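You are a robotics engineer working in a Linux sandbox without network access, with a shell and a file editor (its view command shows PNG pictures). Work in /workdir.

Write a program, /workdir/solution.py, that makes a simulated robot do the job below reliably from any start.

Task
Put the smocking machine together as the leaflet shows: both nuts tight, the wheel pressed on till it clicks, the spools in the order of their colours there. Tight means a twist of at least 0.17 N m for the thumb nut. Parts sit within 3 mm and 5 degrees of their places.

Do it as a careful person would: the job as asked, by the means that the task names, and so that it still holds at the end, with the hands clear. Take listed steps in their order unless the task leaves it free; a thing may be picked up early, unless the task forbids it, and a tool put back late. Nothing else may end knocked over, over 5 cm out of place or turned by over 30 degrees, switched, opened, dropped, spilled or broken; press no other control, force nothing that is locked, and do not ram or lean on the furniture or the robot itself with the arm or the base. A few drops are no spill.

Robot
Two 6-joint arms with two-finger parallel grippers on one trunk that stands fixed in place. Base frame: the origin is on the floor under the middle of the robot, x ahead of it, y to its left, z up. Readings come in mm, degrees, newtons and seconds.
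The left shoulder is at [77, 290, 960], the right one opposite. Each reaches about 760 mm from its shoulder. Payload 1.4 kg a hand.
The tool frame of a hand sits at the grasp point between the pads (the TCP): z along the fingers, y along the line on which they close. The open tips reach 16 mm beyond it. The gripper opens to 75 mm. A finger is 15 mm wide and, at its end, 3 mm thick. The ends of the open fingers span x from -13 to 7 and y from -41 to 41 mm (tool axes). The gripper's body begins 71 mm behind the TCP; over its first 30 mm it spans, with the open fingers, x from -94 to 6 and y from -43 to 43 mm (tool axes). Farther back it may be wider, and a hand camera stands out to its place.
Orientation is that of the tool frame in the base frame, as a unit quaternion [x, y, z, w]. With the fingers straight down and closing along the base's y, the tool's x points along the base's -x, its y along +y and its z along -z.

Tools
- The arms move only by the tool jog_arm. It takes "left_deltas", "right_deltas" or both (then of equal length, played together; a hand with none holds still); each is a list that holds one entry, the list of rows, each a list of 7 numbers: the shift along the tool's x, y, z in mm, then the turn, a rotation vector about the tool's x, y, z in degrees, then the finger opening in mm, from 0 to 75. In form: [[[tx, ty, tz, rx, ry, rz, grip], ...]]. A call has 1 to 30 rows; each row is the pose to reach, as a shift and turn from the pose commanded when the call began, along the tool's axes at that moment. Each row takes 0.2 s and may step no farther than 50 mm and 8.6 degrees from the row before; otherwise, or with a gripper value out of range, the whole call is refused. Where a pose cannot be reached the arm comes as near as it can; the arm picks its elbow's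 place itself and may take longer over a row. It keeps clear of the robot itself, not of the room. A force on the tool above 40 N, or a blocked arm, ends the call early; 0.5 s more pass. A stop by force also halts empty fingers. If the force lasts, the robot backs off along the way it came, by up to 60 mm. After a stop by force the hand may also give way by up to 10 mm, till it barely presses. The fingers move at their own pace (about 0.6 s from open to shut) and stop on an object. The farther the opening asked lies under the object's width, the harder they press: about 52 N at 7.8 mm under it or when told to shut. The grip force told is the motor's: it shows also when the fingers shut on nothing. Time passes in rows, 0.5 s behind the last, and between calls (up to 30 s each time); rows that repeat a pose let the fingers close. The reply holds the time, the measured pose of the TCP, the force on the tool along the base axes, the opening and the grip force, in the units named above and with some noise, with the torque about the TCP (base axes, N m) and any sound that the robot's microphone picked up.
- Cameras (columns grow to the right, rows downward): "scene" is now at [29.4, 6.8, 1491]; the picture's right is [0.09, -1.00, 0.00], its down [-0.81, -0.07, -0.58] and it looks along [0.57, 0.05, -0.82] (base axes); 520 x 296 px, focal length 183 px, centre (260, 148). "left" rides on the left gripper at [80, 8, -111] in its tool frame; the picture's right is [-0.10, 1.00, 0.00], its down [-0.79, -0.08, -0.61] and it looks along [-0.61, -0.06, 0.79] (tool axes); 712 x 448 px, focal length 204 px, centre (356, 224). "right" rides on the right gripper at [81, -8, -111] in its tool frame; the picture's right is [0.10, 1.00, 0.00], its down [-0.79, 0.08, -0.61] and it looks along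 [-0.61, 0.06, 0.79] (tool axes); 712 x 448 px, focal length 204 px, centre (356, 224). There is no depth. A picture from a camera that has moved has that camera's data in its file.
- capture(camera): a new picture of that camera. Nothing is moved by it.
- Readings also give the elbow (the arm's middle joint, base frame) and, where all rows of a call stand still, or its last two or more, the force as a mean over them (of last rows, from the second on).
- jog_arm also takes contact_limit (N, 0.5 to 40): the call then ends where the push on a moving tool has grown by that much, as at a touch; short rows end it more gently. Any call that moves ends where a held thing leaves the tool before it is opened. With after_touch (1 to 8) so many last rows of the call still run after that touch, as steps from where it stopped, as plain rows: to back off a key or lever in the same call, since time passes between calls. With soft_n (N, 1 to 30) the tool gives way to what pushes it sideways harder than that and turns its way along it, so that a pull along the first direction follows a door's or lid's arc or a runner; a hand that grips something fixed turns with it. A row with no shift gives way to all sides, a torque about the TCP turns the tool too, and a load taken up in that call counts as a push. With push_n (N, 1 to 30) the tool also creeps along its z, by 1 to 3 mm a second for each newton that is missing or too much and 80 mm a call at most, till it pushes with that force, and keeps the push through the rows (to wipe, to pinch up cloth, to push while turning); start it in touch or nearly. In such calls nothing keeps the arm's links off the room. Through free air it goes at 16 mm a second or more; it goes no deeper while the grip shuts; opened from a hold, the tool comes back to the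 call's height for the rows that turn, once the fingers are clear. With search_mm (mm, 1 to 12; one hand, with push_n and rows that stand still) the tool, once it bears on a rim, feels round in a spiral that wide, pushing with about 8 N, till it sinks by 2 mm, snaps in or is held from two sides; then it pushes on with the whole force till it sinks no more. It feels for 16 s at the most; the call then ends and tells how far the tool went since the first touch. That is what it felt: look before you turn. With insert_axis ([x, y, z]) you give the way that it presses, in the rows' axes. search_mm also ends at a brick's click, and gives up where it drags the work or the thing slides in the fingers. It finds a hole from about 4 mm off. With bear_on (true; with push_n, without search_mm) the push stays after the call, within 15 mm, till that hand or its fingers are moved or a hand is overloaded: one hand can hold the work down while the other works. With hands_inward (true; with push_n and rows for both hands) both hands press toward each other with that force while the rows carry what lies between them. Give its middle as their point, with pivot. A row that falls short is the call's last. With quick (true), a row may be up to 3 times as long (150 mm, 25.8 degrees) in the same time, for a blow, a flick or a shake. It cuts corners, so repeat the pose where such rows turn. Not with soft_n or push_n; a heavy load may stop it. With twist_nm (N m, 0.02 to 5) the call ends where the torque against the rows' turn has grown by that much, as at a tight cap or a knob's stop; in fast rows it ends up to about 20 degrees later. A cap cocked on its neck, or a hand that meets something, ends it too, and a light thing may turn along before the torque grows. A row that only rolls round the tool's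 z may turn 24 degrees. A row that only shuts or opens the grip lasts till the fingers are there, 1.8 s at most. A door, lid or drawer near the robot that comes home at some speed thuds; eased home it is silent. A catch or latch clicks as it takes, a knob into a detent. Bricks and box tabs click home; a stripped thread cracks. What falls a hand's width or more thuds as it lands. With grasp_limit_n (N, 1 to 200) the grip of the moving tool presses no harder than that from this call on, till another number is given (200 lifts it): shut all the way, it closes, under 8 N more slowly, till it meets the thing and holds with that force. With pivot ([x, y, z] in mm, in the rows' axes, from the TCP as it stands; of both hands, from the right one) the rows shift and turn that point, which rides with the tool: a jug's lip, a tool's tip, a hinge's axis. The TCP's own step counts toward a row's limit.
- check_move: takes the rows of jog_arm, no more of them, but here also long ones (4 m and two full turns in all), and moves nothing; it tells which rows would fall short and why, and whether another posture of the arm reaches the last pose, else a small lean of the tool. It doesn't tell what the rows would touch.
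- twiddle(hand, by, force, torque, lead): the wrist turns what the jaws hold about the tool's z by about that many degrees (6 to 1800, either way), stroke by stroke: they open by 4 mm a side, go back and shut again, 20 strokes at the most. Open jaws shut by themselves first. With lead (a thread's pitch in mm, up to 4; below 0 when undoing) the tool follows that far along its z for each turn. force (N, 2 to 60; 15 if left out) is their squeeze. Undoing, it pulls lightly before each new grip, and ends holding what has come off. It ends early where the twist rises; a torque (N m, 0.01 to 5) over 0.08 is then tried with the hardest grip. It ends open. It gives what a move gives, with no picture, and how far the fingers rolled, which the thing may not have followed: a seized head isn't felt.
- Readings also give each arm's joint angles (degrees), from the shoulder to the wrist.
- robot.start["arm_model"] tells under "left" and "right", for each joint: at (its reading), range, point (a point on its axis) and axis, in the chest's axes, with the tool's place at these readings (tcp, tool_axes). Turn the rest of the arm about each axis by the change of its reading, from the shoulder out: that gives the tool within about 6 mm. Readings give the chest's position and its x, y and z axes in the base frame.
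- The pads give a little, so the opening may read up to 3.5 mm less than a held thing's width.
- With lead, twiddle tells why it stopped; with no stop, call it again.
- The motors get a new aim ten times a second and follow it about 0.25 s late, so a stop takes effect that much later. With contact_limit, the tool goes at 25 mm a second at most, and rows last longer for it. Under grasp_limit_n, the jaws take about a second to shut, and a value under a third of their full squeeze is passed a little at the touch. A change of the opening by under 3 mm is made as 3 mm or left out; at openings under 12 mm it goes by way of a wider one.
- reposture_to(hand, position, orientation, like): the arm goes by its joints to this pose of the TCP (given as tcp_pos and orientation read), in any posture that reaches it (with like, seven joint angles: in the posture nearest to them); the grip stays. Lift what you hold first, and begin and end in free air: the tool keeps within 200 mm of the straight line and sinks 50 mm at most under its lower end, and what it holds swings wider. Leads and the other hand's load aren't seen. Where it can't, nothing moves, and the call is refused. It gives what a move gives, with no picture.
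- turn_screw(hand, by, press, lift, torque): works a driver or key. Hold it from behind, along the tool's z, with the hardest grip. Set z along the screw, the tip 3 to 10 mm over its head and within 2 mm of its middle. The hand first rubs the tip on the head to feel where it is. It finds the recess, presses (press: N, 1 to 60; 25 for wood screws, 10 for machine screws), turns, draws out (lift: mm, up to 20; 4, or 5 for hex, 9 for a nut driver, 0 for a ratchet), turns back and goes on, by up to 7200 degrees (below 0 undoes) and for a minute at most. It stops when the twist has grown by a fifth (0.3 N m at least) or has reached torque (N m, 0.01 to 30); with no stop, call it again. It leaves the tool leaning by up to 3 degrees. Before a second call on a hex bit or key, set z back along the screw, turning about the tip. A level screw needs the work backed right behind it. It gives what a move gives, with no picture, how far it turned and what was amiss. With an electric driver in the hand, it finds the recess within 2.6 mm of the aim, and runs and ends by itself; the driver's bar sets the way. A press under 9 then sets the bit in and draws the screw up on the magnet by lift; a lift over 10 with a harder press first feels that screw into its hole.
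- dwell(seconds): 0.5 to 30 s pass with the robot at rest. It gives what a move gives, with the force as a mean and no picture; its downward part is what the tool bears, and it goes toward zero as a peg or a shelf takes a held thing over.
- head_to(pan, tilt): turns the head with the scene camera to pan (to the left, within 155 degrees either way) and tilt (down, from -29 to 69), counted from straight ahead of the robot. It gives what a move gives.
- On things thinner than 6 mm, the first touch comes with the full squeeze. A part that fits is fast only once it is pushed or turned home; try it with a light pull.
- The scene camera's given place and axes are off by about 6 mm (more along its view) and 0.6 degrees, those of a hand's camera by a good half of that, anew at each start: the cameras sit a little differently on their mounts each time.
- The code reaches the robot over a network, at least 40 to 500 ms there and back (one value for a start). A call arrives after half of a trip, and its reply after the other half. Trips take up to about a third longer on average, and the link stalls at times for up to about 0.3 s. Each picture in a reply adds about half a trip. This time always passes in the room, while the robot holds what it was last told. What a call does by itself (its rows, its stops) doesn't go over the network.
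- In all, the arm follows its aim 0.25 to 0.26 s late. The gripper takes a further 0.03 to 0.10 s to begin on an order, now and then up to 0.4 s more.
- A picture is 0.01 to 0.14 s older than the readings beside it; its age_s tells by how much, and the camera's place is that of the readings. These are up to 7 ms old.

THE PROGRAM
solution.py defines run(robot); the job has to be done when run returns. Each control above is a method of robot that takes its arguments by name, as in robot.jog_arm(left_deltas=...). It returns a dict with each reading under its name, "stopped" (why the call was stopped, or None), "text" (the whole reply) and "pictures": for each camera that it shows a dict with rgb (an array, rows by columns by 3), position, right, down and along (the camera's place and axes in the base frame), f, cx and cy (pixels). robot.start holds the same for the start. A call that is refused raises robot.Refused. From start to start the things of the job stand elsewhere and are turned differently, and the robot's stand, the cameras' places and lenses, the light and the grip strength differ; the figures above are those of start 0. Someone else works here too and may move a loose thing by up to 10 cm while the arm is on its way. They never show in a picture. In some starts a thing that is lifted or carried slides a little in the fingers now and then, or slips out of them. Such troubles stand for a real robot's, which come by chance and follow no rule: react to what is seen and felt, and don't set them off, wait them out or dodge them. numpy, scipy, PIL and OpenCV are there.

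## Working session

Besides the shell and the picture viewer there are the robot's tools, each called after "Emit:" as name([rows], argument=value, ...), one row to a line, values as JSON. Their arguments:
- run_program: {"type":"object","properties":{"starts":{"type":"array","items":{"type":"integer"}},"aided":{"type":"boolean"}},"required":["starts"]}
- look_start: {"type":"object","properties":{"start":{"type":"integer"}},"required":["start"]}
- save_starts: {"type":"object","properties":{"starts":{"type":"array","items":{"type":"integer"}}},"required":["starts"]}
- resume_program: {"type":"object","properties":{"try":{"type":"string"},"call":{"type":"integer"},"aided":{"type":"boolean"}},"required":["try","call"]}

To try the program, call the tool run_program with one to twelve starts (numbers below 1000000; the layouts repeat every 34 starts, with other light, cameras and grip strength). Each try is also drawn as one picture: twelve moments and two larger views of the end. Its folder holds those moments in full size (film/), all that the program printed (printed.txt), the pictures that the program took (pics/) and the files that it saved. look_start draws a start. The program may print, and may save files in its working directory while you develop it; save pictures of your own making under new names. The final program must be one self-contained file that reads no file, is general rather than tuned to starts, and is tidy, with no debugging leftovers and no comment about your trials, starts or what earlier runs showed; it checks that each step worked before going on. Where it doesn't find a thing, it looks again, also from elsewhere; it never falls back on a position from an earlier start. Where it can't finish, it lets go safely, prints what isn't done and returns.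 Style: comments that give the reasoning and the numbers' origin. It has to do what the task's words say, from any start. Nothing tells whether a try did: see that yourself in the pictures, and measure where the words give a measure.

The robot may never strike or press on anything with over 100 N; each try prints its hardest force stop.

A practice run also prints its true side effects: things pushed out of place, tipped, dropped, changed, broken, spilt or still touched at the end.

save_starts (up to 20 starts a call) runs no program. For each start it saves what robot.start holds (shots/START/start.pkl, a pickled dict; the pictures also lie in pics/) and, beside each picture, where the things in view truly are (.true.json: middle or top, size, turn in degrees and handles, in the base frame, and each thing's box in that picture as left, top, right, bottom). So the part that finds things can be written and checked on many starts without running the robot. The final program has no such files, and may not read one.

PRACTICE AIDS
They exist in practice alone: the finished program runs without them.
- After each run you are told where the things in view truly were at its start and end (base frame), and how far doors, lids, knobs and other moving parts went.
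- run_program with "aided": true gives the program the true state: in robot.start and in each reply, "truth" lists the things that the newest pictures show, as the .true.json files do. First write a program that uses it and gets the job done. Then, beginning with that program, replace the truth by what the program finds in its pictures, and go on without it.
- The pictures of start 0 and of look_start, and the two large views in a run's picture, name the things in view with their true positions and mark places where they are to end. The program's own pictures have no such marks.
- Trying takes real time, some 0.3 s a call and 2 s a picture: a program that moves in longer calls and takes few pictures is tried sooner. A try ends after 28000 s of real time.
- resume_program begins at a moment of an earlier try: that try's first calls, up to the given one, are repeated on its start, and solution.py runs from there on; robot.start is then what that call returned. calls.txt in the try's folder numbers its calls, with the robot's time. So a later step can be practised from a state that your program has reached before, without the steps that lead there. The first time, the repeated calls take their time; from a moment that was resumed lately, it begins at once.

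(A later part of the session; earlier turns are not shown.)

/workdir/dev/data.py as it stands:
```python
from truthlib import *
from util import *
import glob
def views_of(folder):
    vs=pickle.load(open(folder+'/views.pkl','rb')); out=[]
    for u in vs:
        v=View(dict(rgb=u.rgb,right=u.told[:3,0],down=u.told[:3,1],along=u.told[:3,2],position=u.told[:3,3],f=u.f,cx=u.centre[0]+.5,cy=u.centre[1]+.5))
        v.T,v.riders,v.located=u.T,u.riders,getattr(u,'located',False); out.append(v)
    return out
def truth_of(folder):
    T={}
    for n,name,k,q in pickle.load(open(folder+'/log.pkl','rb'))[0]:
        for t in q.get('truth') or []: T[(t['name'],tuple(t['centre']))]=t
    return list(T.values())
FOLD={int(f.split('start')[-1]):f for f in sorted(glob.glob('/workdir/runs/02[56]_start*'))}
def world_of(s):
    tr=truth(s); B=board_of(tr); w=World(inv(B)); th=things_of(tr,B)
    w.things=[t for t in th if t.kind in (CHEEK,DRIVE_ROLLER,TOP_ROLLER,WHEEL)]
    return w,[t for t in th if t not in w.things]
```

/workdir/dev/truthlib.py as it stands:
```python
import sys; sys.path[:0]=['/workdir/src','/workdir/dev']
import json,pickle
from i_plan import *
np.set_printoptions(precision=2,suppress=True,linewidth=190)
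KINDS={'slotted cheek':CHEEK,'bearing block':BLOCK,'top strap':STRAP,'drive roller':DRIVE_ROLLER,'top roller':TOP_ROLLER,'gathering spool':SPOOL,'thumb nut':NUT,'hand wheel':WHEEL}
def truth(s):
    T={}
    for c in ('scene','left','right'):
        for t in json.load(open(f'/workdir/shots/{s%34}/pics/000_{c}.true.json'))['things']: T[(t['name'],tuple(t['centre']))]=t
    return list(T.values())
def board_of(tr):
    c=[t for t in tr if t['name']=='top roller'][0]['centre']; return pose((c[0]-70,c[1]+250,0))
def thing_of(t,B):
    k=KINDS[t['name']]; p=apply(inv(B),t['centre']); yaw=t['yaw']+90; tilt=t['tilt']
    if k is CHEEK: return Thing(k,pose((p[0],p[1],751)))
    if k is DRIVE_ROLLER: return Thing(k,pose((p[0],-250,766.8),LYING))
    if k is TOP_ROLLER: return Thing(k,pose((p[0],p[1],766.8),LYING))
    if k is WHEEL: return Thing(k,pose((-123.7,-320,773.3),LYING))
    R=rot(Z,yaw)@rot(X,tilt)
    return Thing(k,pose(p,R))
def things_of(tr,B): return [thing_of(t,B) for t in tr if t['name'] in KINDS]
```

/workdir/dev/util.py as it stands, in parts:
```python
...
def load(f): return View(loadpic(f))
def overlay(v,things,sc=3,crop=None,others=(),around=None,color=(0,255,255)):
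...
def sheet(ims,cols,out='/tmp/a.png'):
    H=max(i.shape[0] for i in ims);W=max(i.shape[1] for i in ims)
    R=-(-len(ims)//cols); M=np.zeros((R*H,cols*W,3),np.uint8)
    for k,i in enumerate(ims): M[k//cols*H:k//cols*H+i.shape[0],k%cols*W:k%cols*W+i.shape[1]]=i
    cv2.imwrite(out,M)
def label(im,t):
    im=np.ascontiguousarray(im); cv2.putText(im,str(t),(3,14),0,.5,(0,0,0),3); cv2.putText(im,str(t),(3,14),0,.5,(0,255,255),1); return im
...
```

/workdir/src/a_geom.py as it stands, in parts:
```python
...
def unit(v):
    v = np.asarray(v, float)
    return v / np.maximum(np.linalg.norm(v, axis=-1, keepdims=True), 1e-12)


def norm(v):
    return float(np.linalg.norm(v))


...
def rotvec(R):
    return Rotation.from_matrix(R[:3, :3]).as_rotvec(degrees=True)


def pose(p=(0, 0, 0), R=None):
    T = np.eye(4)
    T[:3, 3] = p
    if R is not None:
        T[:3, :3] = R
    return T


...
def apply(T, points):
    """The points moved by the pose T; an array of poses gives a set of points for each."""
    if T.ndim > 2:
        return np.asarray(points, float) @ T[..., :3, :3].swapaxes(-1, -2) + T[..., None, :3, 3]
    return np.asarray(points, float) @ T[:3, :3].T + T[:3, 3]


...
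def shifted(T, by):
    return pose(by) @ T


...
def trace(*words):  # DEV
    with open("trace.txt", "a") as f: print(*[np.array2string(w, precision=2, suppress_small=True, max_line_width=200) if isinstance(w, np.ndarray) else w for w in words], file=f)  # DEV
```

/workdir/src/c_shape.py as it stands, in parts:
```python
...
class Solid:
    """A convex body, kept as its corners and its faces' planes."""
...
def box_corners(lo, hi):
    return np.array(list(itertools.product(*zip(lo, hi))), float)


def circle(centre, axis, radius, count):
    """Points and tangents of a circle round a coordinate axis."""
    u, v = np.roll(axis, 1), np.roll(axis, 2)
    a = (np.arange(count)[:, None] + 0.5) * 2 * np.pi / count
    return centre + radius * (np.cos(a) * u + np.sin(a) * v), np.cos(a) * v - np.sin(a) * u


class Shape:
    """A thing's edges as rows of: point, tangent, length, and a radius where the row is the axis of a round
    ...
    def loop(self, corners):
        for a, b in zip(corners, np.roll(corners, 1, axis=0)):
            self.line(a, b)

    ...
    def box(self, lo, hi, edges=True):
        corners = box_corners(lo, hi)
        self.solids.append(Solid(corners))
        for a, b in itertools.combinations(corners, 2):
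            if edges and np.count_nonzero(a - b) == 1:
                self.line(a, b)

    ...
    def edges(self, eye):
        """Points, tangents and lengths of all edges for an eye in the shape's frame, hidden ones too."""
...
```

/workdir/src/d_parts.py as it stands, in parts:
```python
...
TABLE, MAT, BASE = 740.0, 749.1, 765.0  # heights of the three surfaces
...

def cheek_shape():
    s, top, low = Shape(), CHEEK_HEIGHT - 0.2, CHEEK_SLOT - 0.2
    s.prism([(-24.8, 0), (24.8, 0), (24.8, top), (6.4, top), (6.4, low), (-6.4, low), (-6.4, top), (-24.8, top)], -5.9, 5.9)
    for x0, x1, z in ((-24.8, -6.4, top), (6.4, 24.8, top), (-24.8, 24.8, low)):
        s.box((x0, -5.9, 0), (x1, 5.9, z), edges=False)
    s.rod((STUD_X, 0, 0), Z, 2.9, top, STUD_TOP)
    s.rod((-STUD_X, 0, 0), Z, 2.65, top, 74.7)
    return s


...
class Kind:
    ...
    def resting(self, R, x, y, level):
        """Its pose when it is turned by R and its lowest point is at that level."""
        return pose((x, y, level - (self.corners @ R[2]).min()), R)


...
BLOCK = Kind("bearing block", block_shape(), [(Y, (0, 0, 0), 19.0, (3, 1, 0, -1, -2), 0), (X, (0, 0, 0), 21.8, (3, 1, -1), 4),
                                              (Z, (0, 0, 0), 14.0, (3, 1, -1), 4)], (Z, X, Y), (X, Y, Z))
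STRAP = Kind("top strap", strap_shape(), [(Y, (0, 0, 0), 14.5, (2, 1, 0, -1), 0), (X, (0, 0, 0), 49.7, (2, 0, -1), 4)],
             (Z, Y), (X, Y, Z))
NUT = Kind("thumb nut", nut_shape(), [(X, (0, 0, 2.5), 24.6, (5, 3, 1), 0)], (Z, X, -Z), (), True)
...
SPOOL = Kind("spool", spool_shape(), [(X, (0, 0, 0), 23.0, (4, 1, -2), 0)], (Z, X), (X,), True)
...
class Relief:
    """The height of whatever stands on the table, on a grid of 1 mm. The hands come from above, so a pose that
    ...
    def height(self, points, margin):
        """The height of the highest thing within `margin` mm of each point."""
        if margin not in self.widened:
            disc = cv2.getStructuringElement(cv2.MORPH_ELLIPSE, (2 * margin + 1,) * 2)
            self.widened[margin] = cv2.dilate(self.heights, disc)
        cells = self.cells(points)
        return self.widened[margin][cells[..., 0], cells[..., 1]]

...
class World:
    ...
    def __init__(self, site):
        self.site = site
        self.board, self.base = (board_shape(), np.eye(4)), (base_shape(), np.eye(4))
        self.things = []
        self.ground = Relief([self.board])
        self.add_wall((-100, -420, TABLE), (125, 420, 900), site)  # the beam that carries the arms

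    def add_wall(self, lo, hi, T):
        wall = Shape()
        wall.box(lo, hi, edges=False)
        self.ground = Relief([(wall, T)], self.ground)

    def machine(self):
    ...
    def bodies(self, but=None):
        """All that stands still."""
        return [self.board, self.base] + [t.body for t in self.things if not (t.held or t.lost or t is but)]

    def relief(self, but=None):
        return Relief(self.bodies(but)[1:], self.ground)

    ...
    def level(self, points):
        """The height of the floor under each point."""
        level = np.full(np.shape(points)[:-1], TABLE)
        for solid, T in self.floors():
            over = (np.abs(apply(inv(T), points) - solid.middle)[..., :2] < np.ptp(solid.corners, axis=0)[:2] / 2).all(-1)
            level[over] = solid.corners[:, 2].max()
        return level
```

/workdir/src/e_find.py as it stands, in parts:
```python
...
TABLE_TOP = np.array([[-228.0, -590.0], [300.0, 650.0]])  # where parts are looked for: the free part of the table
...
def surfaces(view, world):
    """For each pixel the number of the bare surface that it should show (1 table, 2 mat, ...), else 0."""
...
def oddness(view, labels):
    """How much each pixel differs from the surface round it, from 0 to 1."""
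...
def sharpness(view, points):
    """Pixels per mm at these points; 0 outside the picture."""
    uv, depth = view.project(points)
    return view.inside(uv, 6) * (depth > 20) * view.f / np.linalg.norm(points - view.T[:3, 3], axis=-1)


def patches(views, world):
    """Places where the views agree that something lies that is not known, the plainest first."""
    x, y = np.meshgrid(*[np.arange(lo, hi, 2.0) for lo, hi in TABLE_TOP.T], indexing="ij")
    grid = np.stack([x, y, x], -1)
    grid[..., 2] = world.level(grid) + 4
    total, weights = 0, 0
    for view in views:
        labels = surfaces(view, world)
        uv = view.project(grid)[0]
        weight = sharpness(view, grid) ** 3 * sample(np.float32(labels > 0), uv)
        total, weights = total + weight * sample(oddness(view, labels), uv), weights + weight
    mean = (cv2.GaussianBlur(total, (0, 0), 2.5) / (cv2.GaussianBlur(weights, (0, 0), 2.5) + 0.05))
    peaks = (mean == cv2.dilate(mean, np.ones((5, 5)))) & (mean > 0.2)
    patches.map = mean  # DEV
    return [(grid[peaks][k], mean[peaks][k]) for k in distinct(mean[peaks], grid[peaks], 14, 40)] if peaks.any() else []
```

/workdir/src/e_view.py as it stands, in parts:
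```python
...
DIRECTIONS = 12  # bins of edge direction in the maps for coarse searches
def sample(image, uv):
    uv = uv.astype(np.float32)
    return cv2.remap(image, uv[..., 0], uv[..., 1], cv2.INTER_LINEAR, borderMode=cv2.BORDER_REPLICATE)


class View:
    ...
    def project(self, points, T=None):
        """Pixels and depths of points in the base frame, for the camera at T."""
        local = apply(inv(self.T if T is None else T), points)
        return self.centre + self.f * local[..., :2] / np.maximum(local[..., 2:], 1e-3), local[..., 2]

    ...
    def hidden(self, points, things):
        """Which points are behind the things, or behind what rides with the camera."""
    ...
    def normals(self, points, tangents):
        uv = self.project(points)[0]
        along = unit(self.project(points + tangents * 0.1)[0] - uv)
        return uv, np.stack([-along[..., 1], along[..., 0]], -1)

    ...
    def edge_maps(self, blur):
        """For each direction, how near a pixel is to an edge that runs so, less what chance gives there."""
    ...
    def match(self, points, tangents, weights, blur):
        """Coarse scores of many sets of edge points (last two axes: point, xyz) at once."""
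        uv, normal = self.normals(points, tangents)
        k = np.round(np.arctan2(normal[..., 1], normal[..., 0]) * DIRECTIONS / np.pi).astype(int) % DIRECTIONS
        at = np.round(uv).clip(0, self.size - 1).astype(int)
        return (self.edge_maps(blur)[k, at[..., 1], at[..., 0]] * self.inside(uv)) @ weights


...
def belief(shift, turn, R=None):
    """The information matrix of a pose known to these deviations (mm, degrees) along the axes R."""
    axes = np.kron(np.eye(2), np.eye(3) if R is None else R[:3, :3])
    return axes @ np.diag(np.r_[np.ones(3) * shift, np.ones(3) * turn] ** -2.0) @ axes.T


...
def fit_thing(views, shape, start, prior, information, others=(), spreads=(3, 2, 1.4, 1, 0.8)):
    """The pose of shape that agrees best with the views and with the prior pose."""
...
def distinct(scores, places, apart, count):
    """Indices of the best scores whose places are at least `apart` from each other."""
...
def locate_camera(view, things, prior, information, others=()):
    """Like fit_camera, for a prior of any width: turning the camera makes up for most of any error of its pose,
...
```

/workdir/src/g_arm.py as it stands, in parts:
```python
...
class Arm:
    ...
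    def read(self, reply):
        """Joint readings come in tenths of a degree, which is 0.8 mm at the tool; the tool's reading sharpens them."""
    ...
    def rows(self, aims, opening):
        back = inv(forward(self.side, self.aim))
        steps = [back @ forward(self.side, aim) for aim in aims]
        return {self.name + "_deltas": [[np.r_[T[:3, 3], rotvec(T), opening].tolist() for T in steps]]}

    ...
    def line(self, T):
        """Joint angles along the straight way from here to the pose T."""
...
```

View /tmp/a.png

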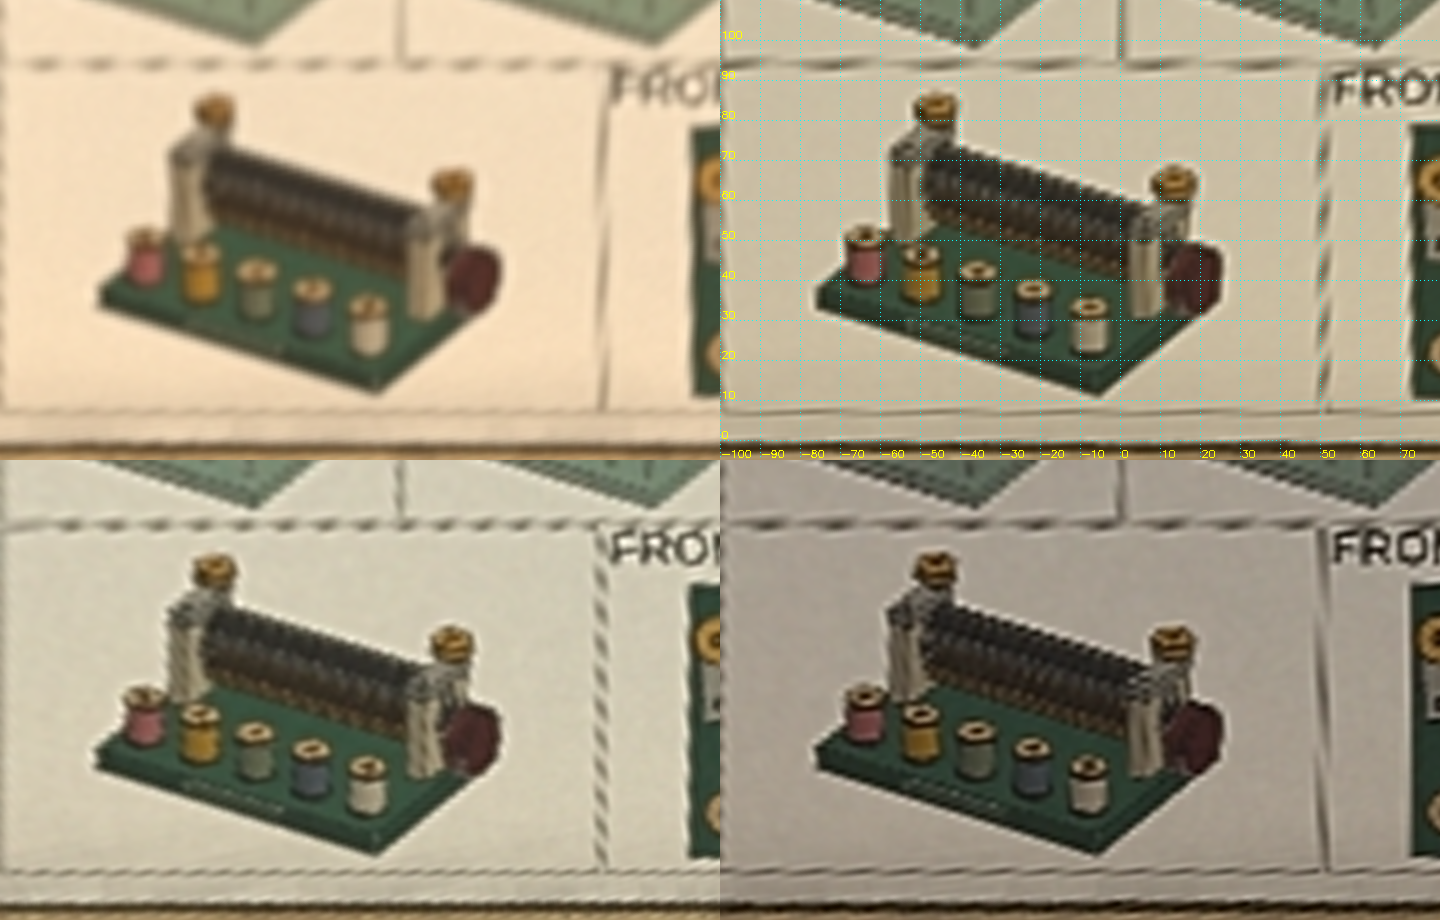

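```bash
cd /workdir && python - <<'E'
s=open('src/d_parts.py').read()
s=s.replace('''def cheek_shape():''','''def leaflet_shape():
    """The leaflet on its easel. The origin is under the middle of its lower edge, at the table's height."""
    s = Shape(4.0)
    s.loop(on_leaflet([(-210, 0), (210, 0), (210, 300), (-210, 300)]))
    s.pitch = 1.5
    s.line(*on_leaflet([(-76, 33), (-6, 11.5)]))  # the base in the drawing of the finished machine
    s.line(*on_leaflet([(-6, 11.5), (15, 29.5)]))
    s.solids.append(Solid(np.vstack([on_leaflet([(-210, 300), (210, 300), (-210, 0), (210, 0)]), box_corners((0, -210, 0), (193, 210, 1))])))
    return s


def on_leaflet(places):
    """Points of the leaflet, given in mm to the right and up from the middle of its lower edge. It leans by 30 degrees."""
    return np.asarray(places, float) @ [-Y, rot(Y, 30) @ Z] + Z * 5.4


def cheek_shape():''')
s=s.replace('''        self.things = []
        self.ground = Relief([self.board])
        self.add_wall((-100, -420, TABLE), (125, 420, 900), site)  # the beam that carries the arms

    def add_wall(self, lo, hi, T):
        wall = Shape()
        wall.box(lo, hi, edges=False)
        self.ground = Relief([(wall, T)], self.ground)
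''','''        self.things, self.scenery = [], []
        beam, cloths = Shape(), Shape()
        beam.box((-100, -420, TABLE), (125, 420, 900), edges=False)  # it carries the arms
        cloths.box((-230, 660, TABLE), (320, 940, 850), edges=False)  # heaps at the table's left end
        self.ground = Relief([self.board, (beam, site), (cloths, np.eye(4))])
''')
s=s.replace("return [self.board, self.base] + [t.body","return [self.board, self.base] + self.scenery + [t.body")
open('src/d_parts.py','w').write(s)
s=open('src/e_find.py').read()
i=s.index('def patches(')
s=s[:i]+'''def patches(views, world):
    """Places where the views agree that something lies that is not known, the plainest first."""
    x, y = np.meshgrid(*[np.arange(lo, hi, 2.0) for lo, hi in TABLE_TOP.T], indexing="ij")
    grid = np.stack([x, y, x], -1)
    grid[..., 2] = world.level(grid) + 4
    bare = world.relief().height(grid, 0) < grid[..., 2]
    total, weights = 0, 0
    for view in views:
        labels = surfaces(view, world)
        uv = view.project(grid)[0]
        weight = bare * sharpness(view, grid) ** 3 * sample(np.float32(labels > 0), uv)
        total, weights = total + weight * sample(oddness(view, labels), uv), weights + weight
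    mean = cv2.GaussianBlur(total, (0, 0), 2.5) / (cv2.GaussianBlur(weights, (0, 0), 2.5) + 0.05)
    mean *= cv2.GaussianBlur(np.float32(bare), (0, 0), 2.5)
    patches.map = mean  # DEV
    peaks = (mean == cv2.dilate(mean, np.ones((5, 5)))) & (mean > 0.3)
    _, _, stats, middles = cv2.connectedComponentsWithStats(np.uint8(mean > 0.4))
    for column, row in middles[1:][stats[1:, cv2.CC_STAT_AREA] > 150]:  # a long part's peak may be far from its middle
        peaks[int(row), int(column)] = True
    return grid[peaks][distinct(mean[peaks], grid[peaks], 11, 40)] if peaks.any() else []


def best_views(views, point, others, count):
    """The views that show the surroundings of a point largest and least hidden."""
    near = point + box_corners((-9, -9, 4), (9, 9, 12))
    worth = np.array([(sharpness(v, near) * ~v.hidden(near, others)).mean() for v in views])
    return [views[k] for k in np.argsort(-worth)[:count] if worth[k] > max(0.35, 0.45 * worth.max())]


def postures(kind, spot, world):
    """The ways in which a part may lie at a spot, as (pose, leaning). Next to a step it may also lean on that."""
    ways = circle(0 * Z, Z, 1.0, 24)[0]
    levels = world.level(spot + ways * 22)
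    rests = []
    for rest in kind.rests:
        period = 0 if kind.round and abs(rest[2, 2]) > 0.9 else 180 if len(kind.flips) > 1 else 360
        reach = np.linalg.norm((kind.corners @ rest.T)[:, :2], axis=1).max()
        rests += [rot(Z, a) @ rest for a in np.linspace(0, period, int(np.radians(period) * reach / 4.5) + 1, endpoint=False)]
    found = [(kind.resting(R, *spot[:2], level), False) for level in np.unique(levels) for R in rests]
    if np.ptp(levels) > 0:
        hinge = np.cross(unit((levels - levels.mean()) @ ways), Z)
        found += [(kind.resting(rot(hinge, lean) @ R, *spot[:2], levels.min()), True) for lean in (14, 28, 42) for R in rests]
    return found


def best_shift(views, kind, T, others, reach=14):
    """The level shift of the pose T that lays most of the part's edges on the pictures', and its score."""
    steps = np.arange(-reach, reach + 1, 2.0)
    shifts, score = np.array([(x, y, 0) for x in steps for y in steps]), 0
    for view in views:
        points, tangents, weights = view.edges([(kind.shape, T)], others)
        uv, normal = view.normals(points, tangents)
        k = np.round(np.arctan2(normal[:, 1], normal[:, 0]) * DIRECTIONS / np.pi).astype(int) % DIRECTIONS
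        moves = view.project(T[:3, 3] + shifts)[0] - view.project(T[:3, 3])[0]
        at = np.round(uv + moves[:, None]).clip(0, view.size - 1).astype(int)
        score = score + (view.edge_maps(1.2)[k, at[..., 1], at[..., 0]] - 0.07) @ weights
    return shifted(T, shifts[score.argmax()]), score.max()


def resting_belief(leaning, doubt):
    """What is known of a part's pose before it is looked at: lying flat fixes its height and tilt."""
    return belief((doubt, doubt, 1.5 if leaning else 0.15), (6, 6, 2 * doubt) if leaning else (0.4, 0.4, 2 * doubt))


def explain(views, world, spot, kinds):
    """Fits of these kinds of parts to the patch at a spot, as (fit, kind, leaning)."""
    others = world.bodies()
    views = best_views(views, spot, others, 4)
    if not views:
        return []
    guesses = [(*best_shift(views[:3], kind, T, ()), kind, leaning) for kind in kinds for T, leaning in postures(kind, spot, world)]
    guesses.sort(key=lambda guess: -guess[1])
    fits = []
    for kind, leaning in itertools.product(kinds, (False, True)):
        for T, score, *_ in [g for g in guesses if g[2] is kind and g[3] == leaning][:3]:
            if score > max(0, 0.4 * guesses[0][1]):
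                fits.append((fit_thing(views, kind.shape, T, T, resting_belief(leaning, 4), others, (2.5, 1.7, 1.2, 0.8)), kind, leaning))
    return fits
'''
open('src/e_find.py','w').write(s)
E
cat > src/h_leaflet.py <<'E'
from h_board import *
# ----------------------------------------------------------------------------
# The leaflet
# ----------------------------------------------------------------------------

LEAFLET = leaflet_shape()


def find_leaflet(view):
    """The leaflet's pose from a picture that shows all of it somewhere behind the board, or None."""
    poses = np.array([pose((x, y, TABLE), rot(Z, yaw)) for yaw in range(-36, 37, 3) for x in range(140, 380, 5) for y in range(-350, 300, 5)])
    points, tangents = LEAFLET.rows[::6, :3], LEAFLET.rows[::6, 3:6]
    scores = np.concatenate([view.match(apply(T, points), tangents @ T[:, :3, :3].swapaxes(1, 2), LEAFLET.rows[::6, 6], 1.5)
                             for T in np.array_split(poses, 50)])
    fits = [fit_thing([view], LEAFLET, poses[k], poses[k], belief((10, 10, 2), (0.5, 0.5, 3)), spreads=(2, 1.4, 1, 0.8))
            for k in distinct(scores, poses[:, :3, 3], 12, 4)]
    fit = max(fits, key=lambda f: f.found)
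    trace("leaflet", fit.T[:3, 3], rotvec(fit.T), "%.2f" % fit.share)  # DEV
    return fit.T if fit.share > 0.5 else None
E
cd dev && export OMP_NUM_THREADS=1 && sed -i 's/^from i_plan import \*/from i_plan import *\nfrom h_leaflet import */' truthlib.py && cat >> data.py <<'E'
def setup(s):
    vs=views_of(FOLD[s]); w,th=world_of(s); v=vs[0]
    v.T=locate_camera(v,w.bodies(),v.T,belief(15,1.0)).T
    T=find_leaflet(v); T=fit_thing(vs[1:],LEAFLET,T,T,belief((10,10,2),(.5,.5,3)),w.bodies(),(6,4,3,2,1.4,1,.8)).T
    w.scenery=[(LEAFLET,T)]
    return vs[1:],w,th
E
cat > u3.py <<'E'
from data import *
import time
out={}
for s in map(int,sys.argv[1:]):
    vs,w,th=setup(s); t0=time.time()
    c=patches(vs,w); out[s]=[(p,explain(vs,w,p,[BLOCK,STRAP,NUT,SPOOL])) for p in c]
    print(s,len(c),'%.1fs'%(time.time()-t0))
pickle.dump(out,open('/tmp/ex%s.pkl'%sys.argv[1],'wb'))
E
rm -f trace.txt; (python u3.py 1 21 23 3 10 12 13 15 & python u3.py 17 18 19 25 26 32 6 8; wait) | tr '\n' ';'; cat trace.txt
```

```text
17 28 37.4s;18 29 49.8s;19 33 56.0s;25 32 49.2s;26 26 39.0s;32 31 42.0s;6 29 33.6s;8 28 39.5s;1 26 30.5s;21 26 47.1s;23 29 40.1s;3 24 31.8s;10 25 40.6s;12 37 74.4s;13 31 43.7s;15 33 51.9s;leaflet [223.95  24.98 740.85] [  0.15  -0.04 -14.49] 0.91
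leaflet [198.97   6.8  741.45] [  0.21   0.04 -11.75] 0.91
leaflet [200.6   -0.23 741.01] [-0.25 -0.19  6.3 ] 0.90
leaflet [190.95 -15.19 741.87] [ 0.03 -0.13  1.59] 0.88
leaflet [225.29 -27.24 742.35] [ 0.13 -0.22 -9.52] 0.84
leaflet [219.45 -38.87 741.48] [ -0.08  -0.09 -12.94] 0.91
leaflet [232.13 -31.72 740.52] [0.04 0.01 8.66] 0.85
leaflet [209.81 -15.34 741.95] [ 0.49 -0.2  -0.38] 0.86
leaflet [191.11 -80.27 741.47] [-0.03  0.05  5.9 ] 0.85
leaflet [195.19  -0.54 741.5 ] [0.21 0.02 1.53] 0.89
leaflet [ 210.06 -114.7   740.14] [0.06 0.   9.95] 0.83
leaflet [215.97 -54.02 741.6 ] [-0.12 -0.16  7.65] 0.89
leaflet [202.6    2.56 742.  ] [-0.   -0.14  4.32] 0.85
leaflet [ 204.33 -101.79  740.25] [ 0.02  0.05 -5.21] 0.90
leaflet [230.5  -16.74 742.07] [  0.13  -0.06 -11.28] 0.84
leaflet [189.08 -16.08 740.45] [-0.09 -0.05  6.75] 0.87
```

```bash
cd /workdir/dev && export OMP_NUM_THREADS=1 && cat > u4.py <<'E'
from data import *
out={}
for f in ('/tmp/ex1.pkl','/tmp/ex17.pkl'): out.update(pickle.load(open(f,'rb')))
for s,res in out.items():
    w,th=world_of(s); F=[f for p,fs in res for f in fs]; line=''
    sc=lambda f: f[0].share-0.04*f[2]
    for t in th:
        near=[f for f in F if norm(f[0].T[:2,3]-t.T[:2,3])<22]
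        good=[f for f in near if f[1] is t.kind and norm(f[0].T[:3,3]-t.T[:3,3])<3]; bad=[f for f in near if not any(f is g for g in good)]
        g=max(good,key=sc) if good else None; b=max(bad,key=sc) if bad else None
        line+=' %s%s/%s'%(t.kind.name.split()[-1][:2],'%d%s'%(sc(g)*100,'L'*g[2]) if g else '--','%d%s'%(sc(b)*100,b[1].name.split()[-1][:2]) if b else '-')
    far=[f for f in F if min(norm(f[0].T[:2,3]-t.T[:2,3]) for t in th)>=22]
    b=max(far,key=sc)
    print(s,line,'|',b[1].name[-4:],'%d'%(sc(b)*100),b[0].T[:2,3].round())
print([p[:2].astype(int).tolist() for p,fs in out[12]])
E
python u4.py
```

```text
1  bl71/44bl st86/- bl72/46bl st83/35bl sp80/- sp73/52nu sp82/- sp72/- sp83/- nu68/- nu71L/61st | trap 96 [  42. -332.]
21  bl79/38bl st81/56st bl80/53bl st87/- sp79/- sp77/- sp82/- sp83/- sp76/- nu74/38nu nu66/72nu |  nut 78 [-106. -328.]
23  bl71/46bl st92L/92st bl74/47bl st85/- sp83/- sp80/- sp83/- sp57/49sp sp63/48bl nu70/42nu nu65/86nu | trap 96 [  44. -332.]
3  bl53L/42sp st82/38bl bl56/51bl st79/37bl sp77/- sp77/42sp sp77/- sp76/- sp76/- nu71/- nu78/53st | trap 96 [  34. -332.]
10  bl56L/38nu st83/53bl bl61/- st91/51st sp81/49sp sp71/36bl sp81/- sp74/42sp sp56/- nu72/- nu75/42nu | trap 93 [  48. -334.]
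12  bl71/50bl st85/57st bl67/50bl st89/- sp84/- sp78/- sp76/38bl sp74/- sp81/41sp nu77/- nu83/58nu | trap 96 [  46. -332.]
13  bl74/52bl st77L/43nu bl73/56st st89/- sp87/- sp88/- sp83/- sp86/- sp72/- nu75/- nu74/47nu | trap 98 [  44. -168.]
15  bl69/53bl st81/- bl72/37bl st87/46st sp83/- sp79/42sp sp82/- sp75/40sp sp80/- nu68/33sp nu76/68nu | trap 96 [  44. -332.]
17  bl73/59bl st86/66bl bl78/- st86/41bl sp82/- sp82/40bl sp83/- sp74/- sp84/49st nu77/28sp nu69/45sp | trap 98 [  48. -168.]
18  bl75/48bl st87/72bl bl44L/45bl st92/- sp85/- sp85/- sp83/- sp83/30nu sp76/- nu73/44nu nu68/68nu |  nut 93 [ 49. 286.]
19  bl65/41bl st89/63bl bl64/40bl st73/51st sp81/38sp sp70/49sp sp83/33st sp81/- sp80/- nu67/33sp nu74/76nu | trap 82 [ 89. 241.]
25  bl78/63bl st88/72st bl74/57bl st87/61st sp81/- sp72/47sp sp81/- sp71/- sp83/- nu79/28sp nu71/73nu | trap 97 [  42. -332.]
26  bl38L/49bl st79L/61st bl66/52bl st77/- sp80/- sp76/62sp sp85/- sp82/- sp68/44sp nu77/29sp nu74/40nu | trap 98 [  40. -166.]
32  bl63/48bl st86L/81st bl72/39bl st84/- sp82/- sp64/46bl sp84/- sp66/43bl sp75/42sp nu77/- nu80/41nu | trap 98 [  46. -332.]
6  bl65/45bl st87/37st bl69/52bl st85/46st sp83/- sp83/24st sp83/- sp65/46bl sp--/- nu66/- nu76/46nu |  nut 97 [ 78. 287.]
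8  bl69/50bl st85/60bl bl72/50bl st90/- sp83/- sp79/- sp84/- sp84/- sp67/39sp nu71/25sp nu70L/59nu | trap 96 [  42. -332.]
[[-34, 140], [-18, 370], [-112, -130], [16, 440], [52, 334], [72, 158], [-8, 326], [-108, 488], [-72, 182], [-204, 186], [84, 162], [-206, 174], [-122, -336], [144, -264], [20, -344], [52, -180], [56, -344], [118, -256], [100, 184], [54, -322], [34, -346], [40, 274], [-16, -180], [22, 402], [-96, 402], [-110, 402], [46, -104], [16, 96], [60, -156], [26, 74], [-8, -344], [12, -102], [88, 240], [4, 280], [-130, 350], [-16, -320], [-194, -288]]
```

```bash
cd /workdir/dev && export OMP_NUM_THREADS=1 && cat > u5.py <<'E'
from data import *
out={}
for f in ('/tmp/ex1.pkl','/tmp/ex17.pkl'): out.update(pickle.load(open(f,'rb')))
ims=[]
for s,k in ((3,0),(18,2),(26,0),(10,0),(21,10),(23,10),(15,10)):
    vs,w,th=setup(s); t=th[k]; F=[f for p,fs in out[s] for f in fs if norm(f[0].T[:2,3]-t.T[:2,3])<22 and f[1] is t.kind]
    f=max(F,key=lambda f:f[0].share-.04*f[2]); T=f[0].T
    for v in best_views(vs,t.T[:3,3]-4*Z,w.bodies(),4)[:3]:
        ims.append(label(overlay(v,[],5,around=(t.T[:3,3],24)),s)); ims.append(label(overlay(v,[(t.kind.shape,T)],5,others=w.bodies(),around=(t.T[:3,3],24)),'%d %s'%(f[0].share*100,(T[:3,3]-t.T[:3,3]).round())))
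    while len(ims)%6: ims.append(ims[-1]*0)
sheet(ims,6)
E
python u5.py
```

```text
(no output)
```

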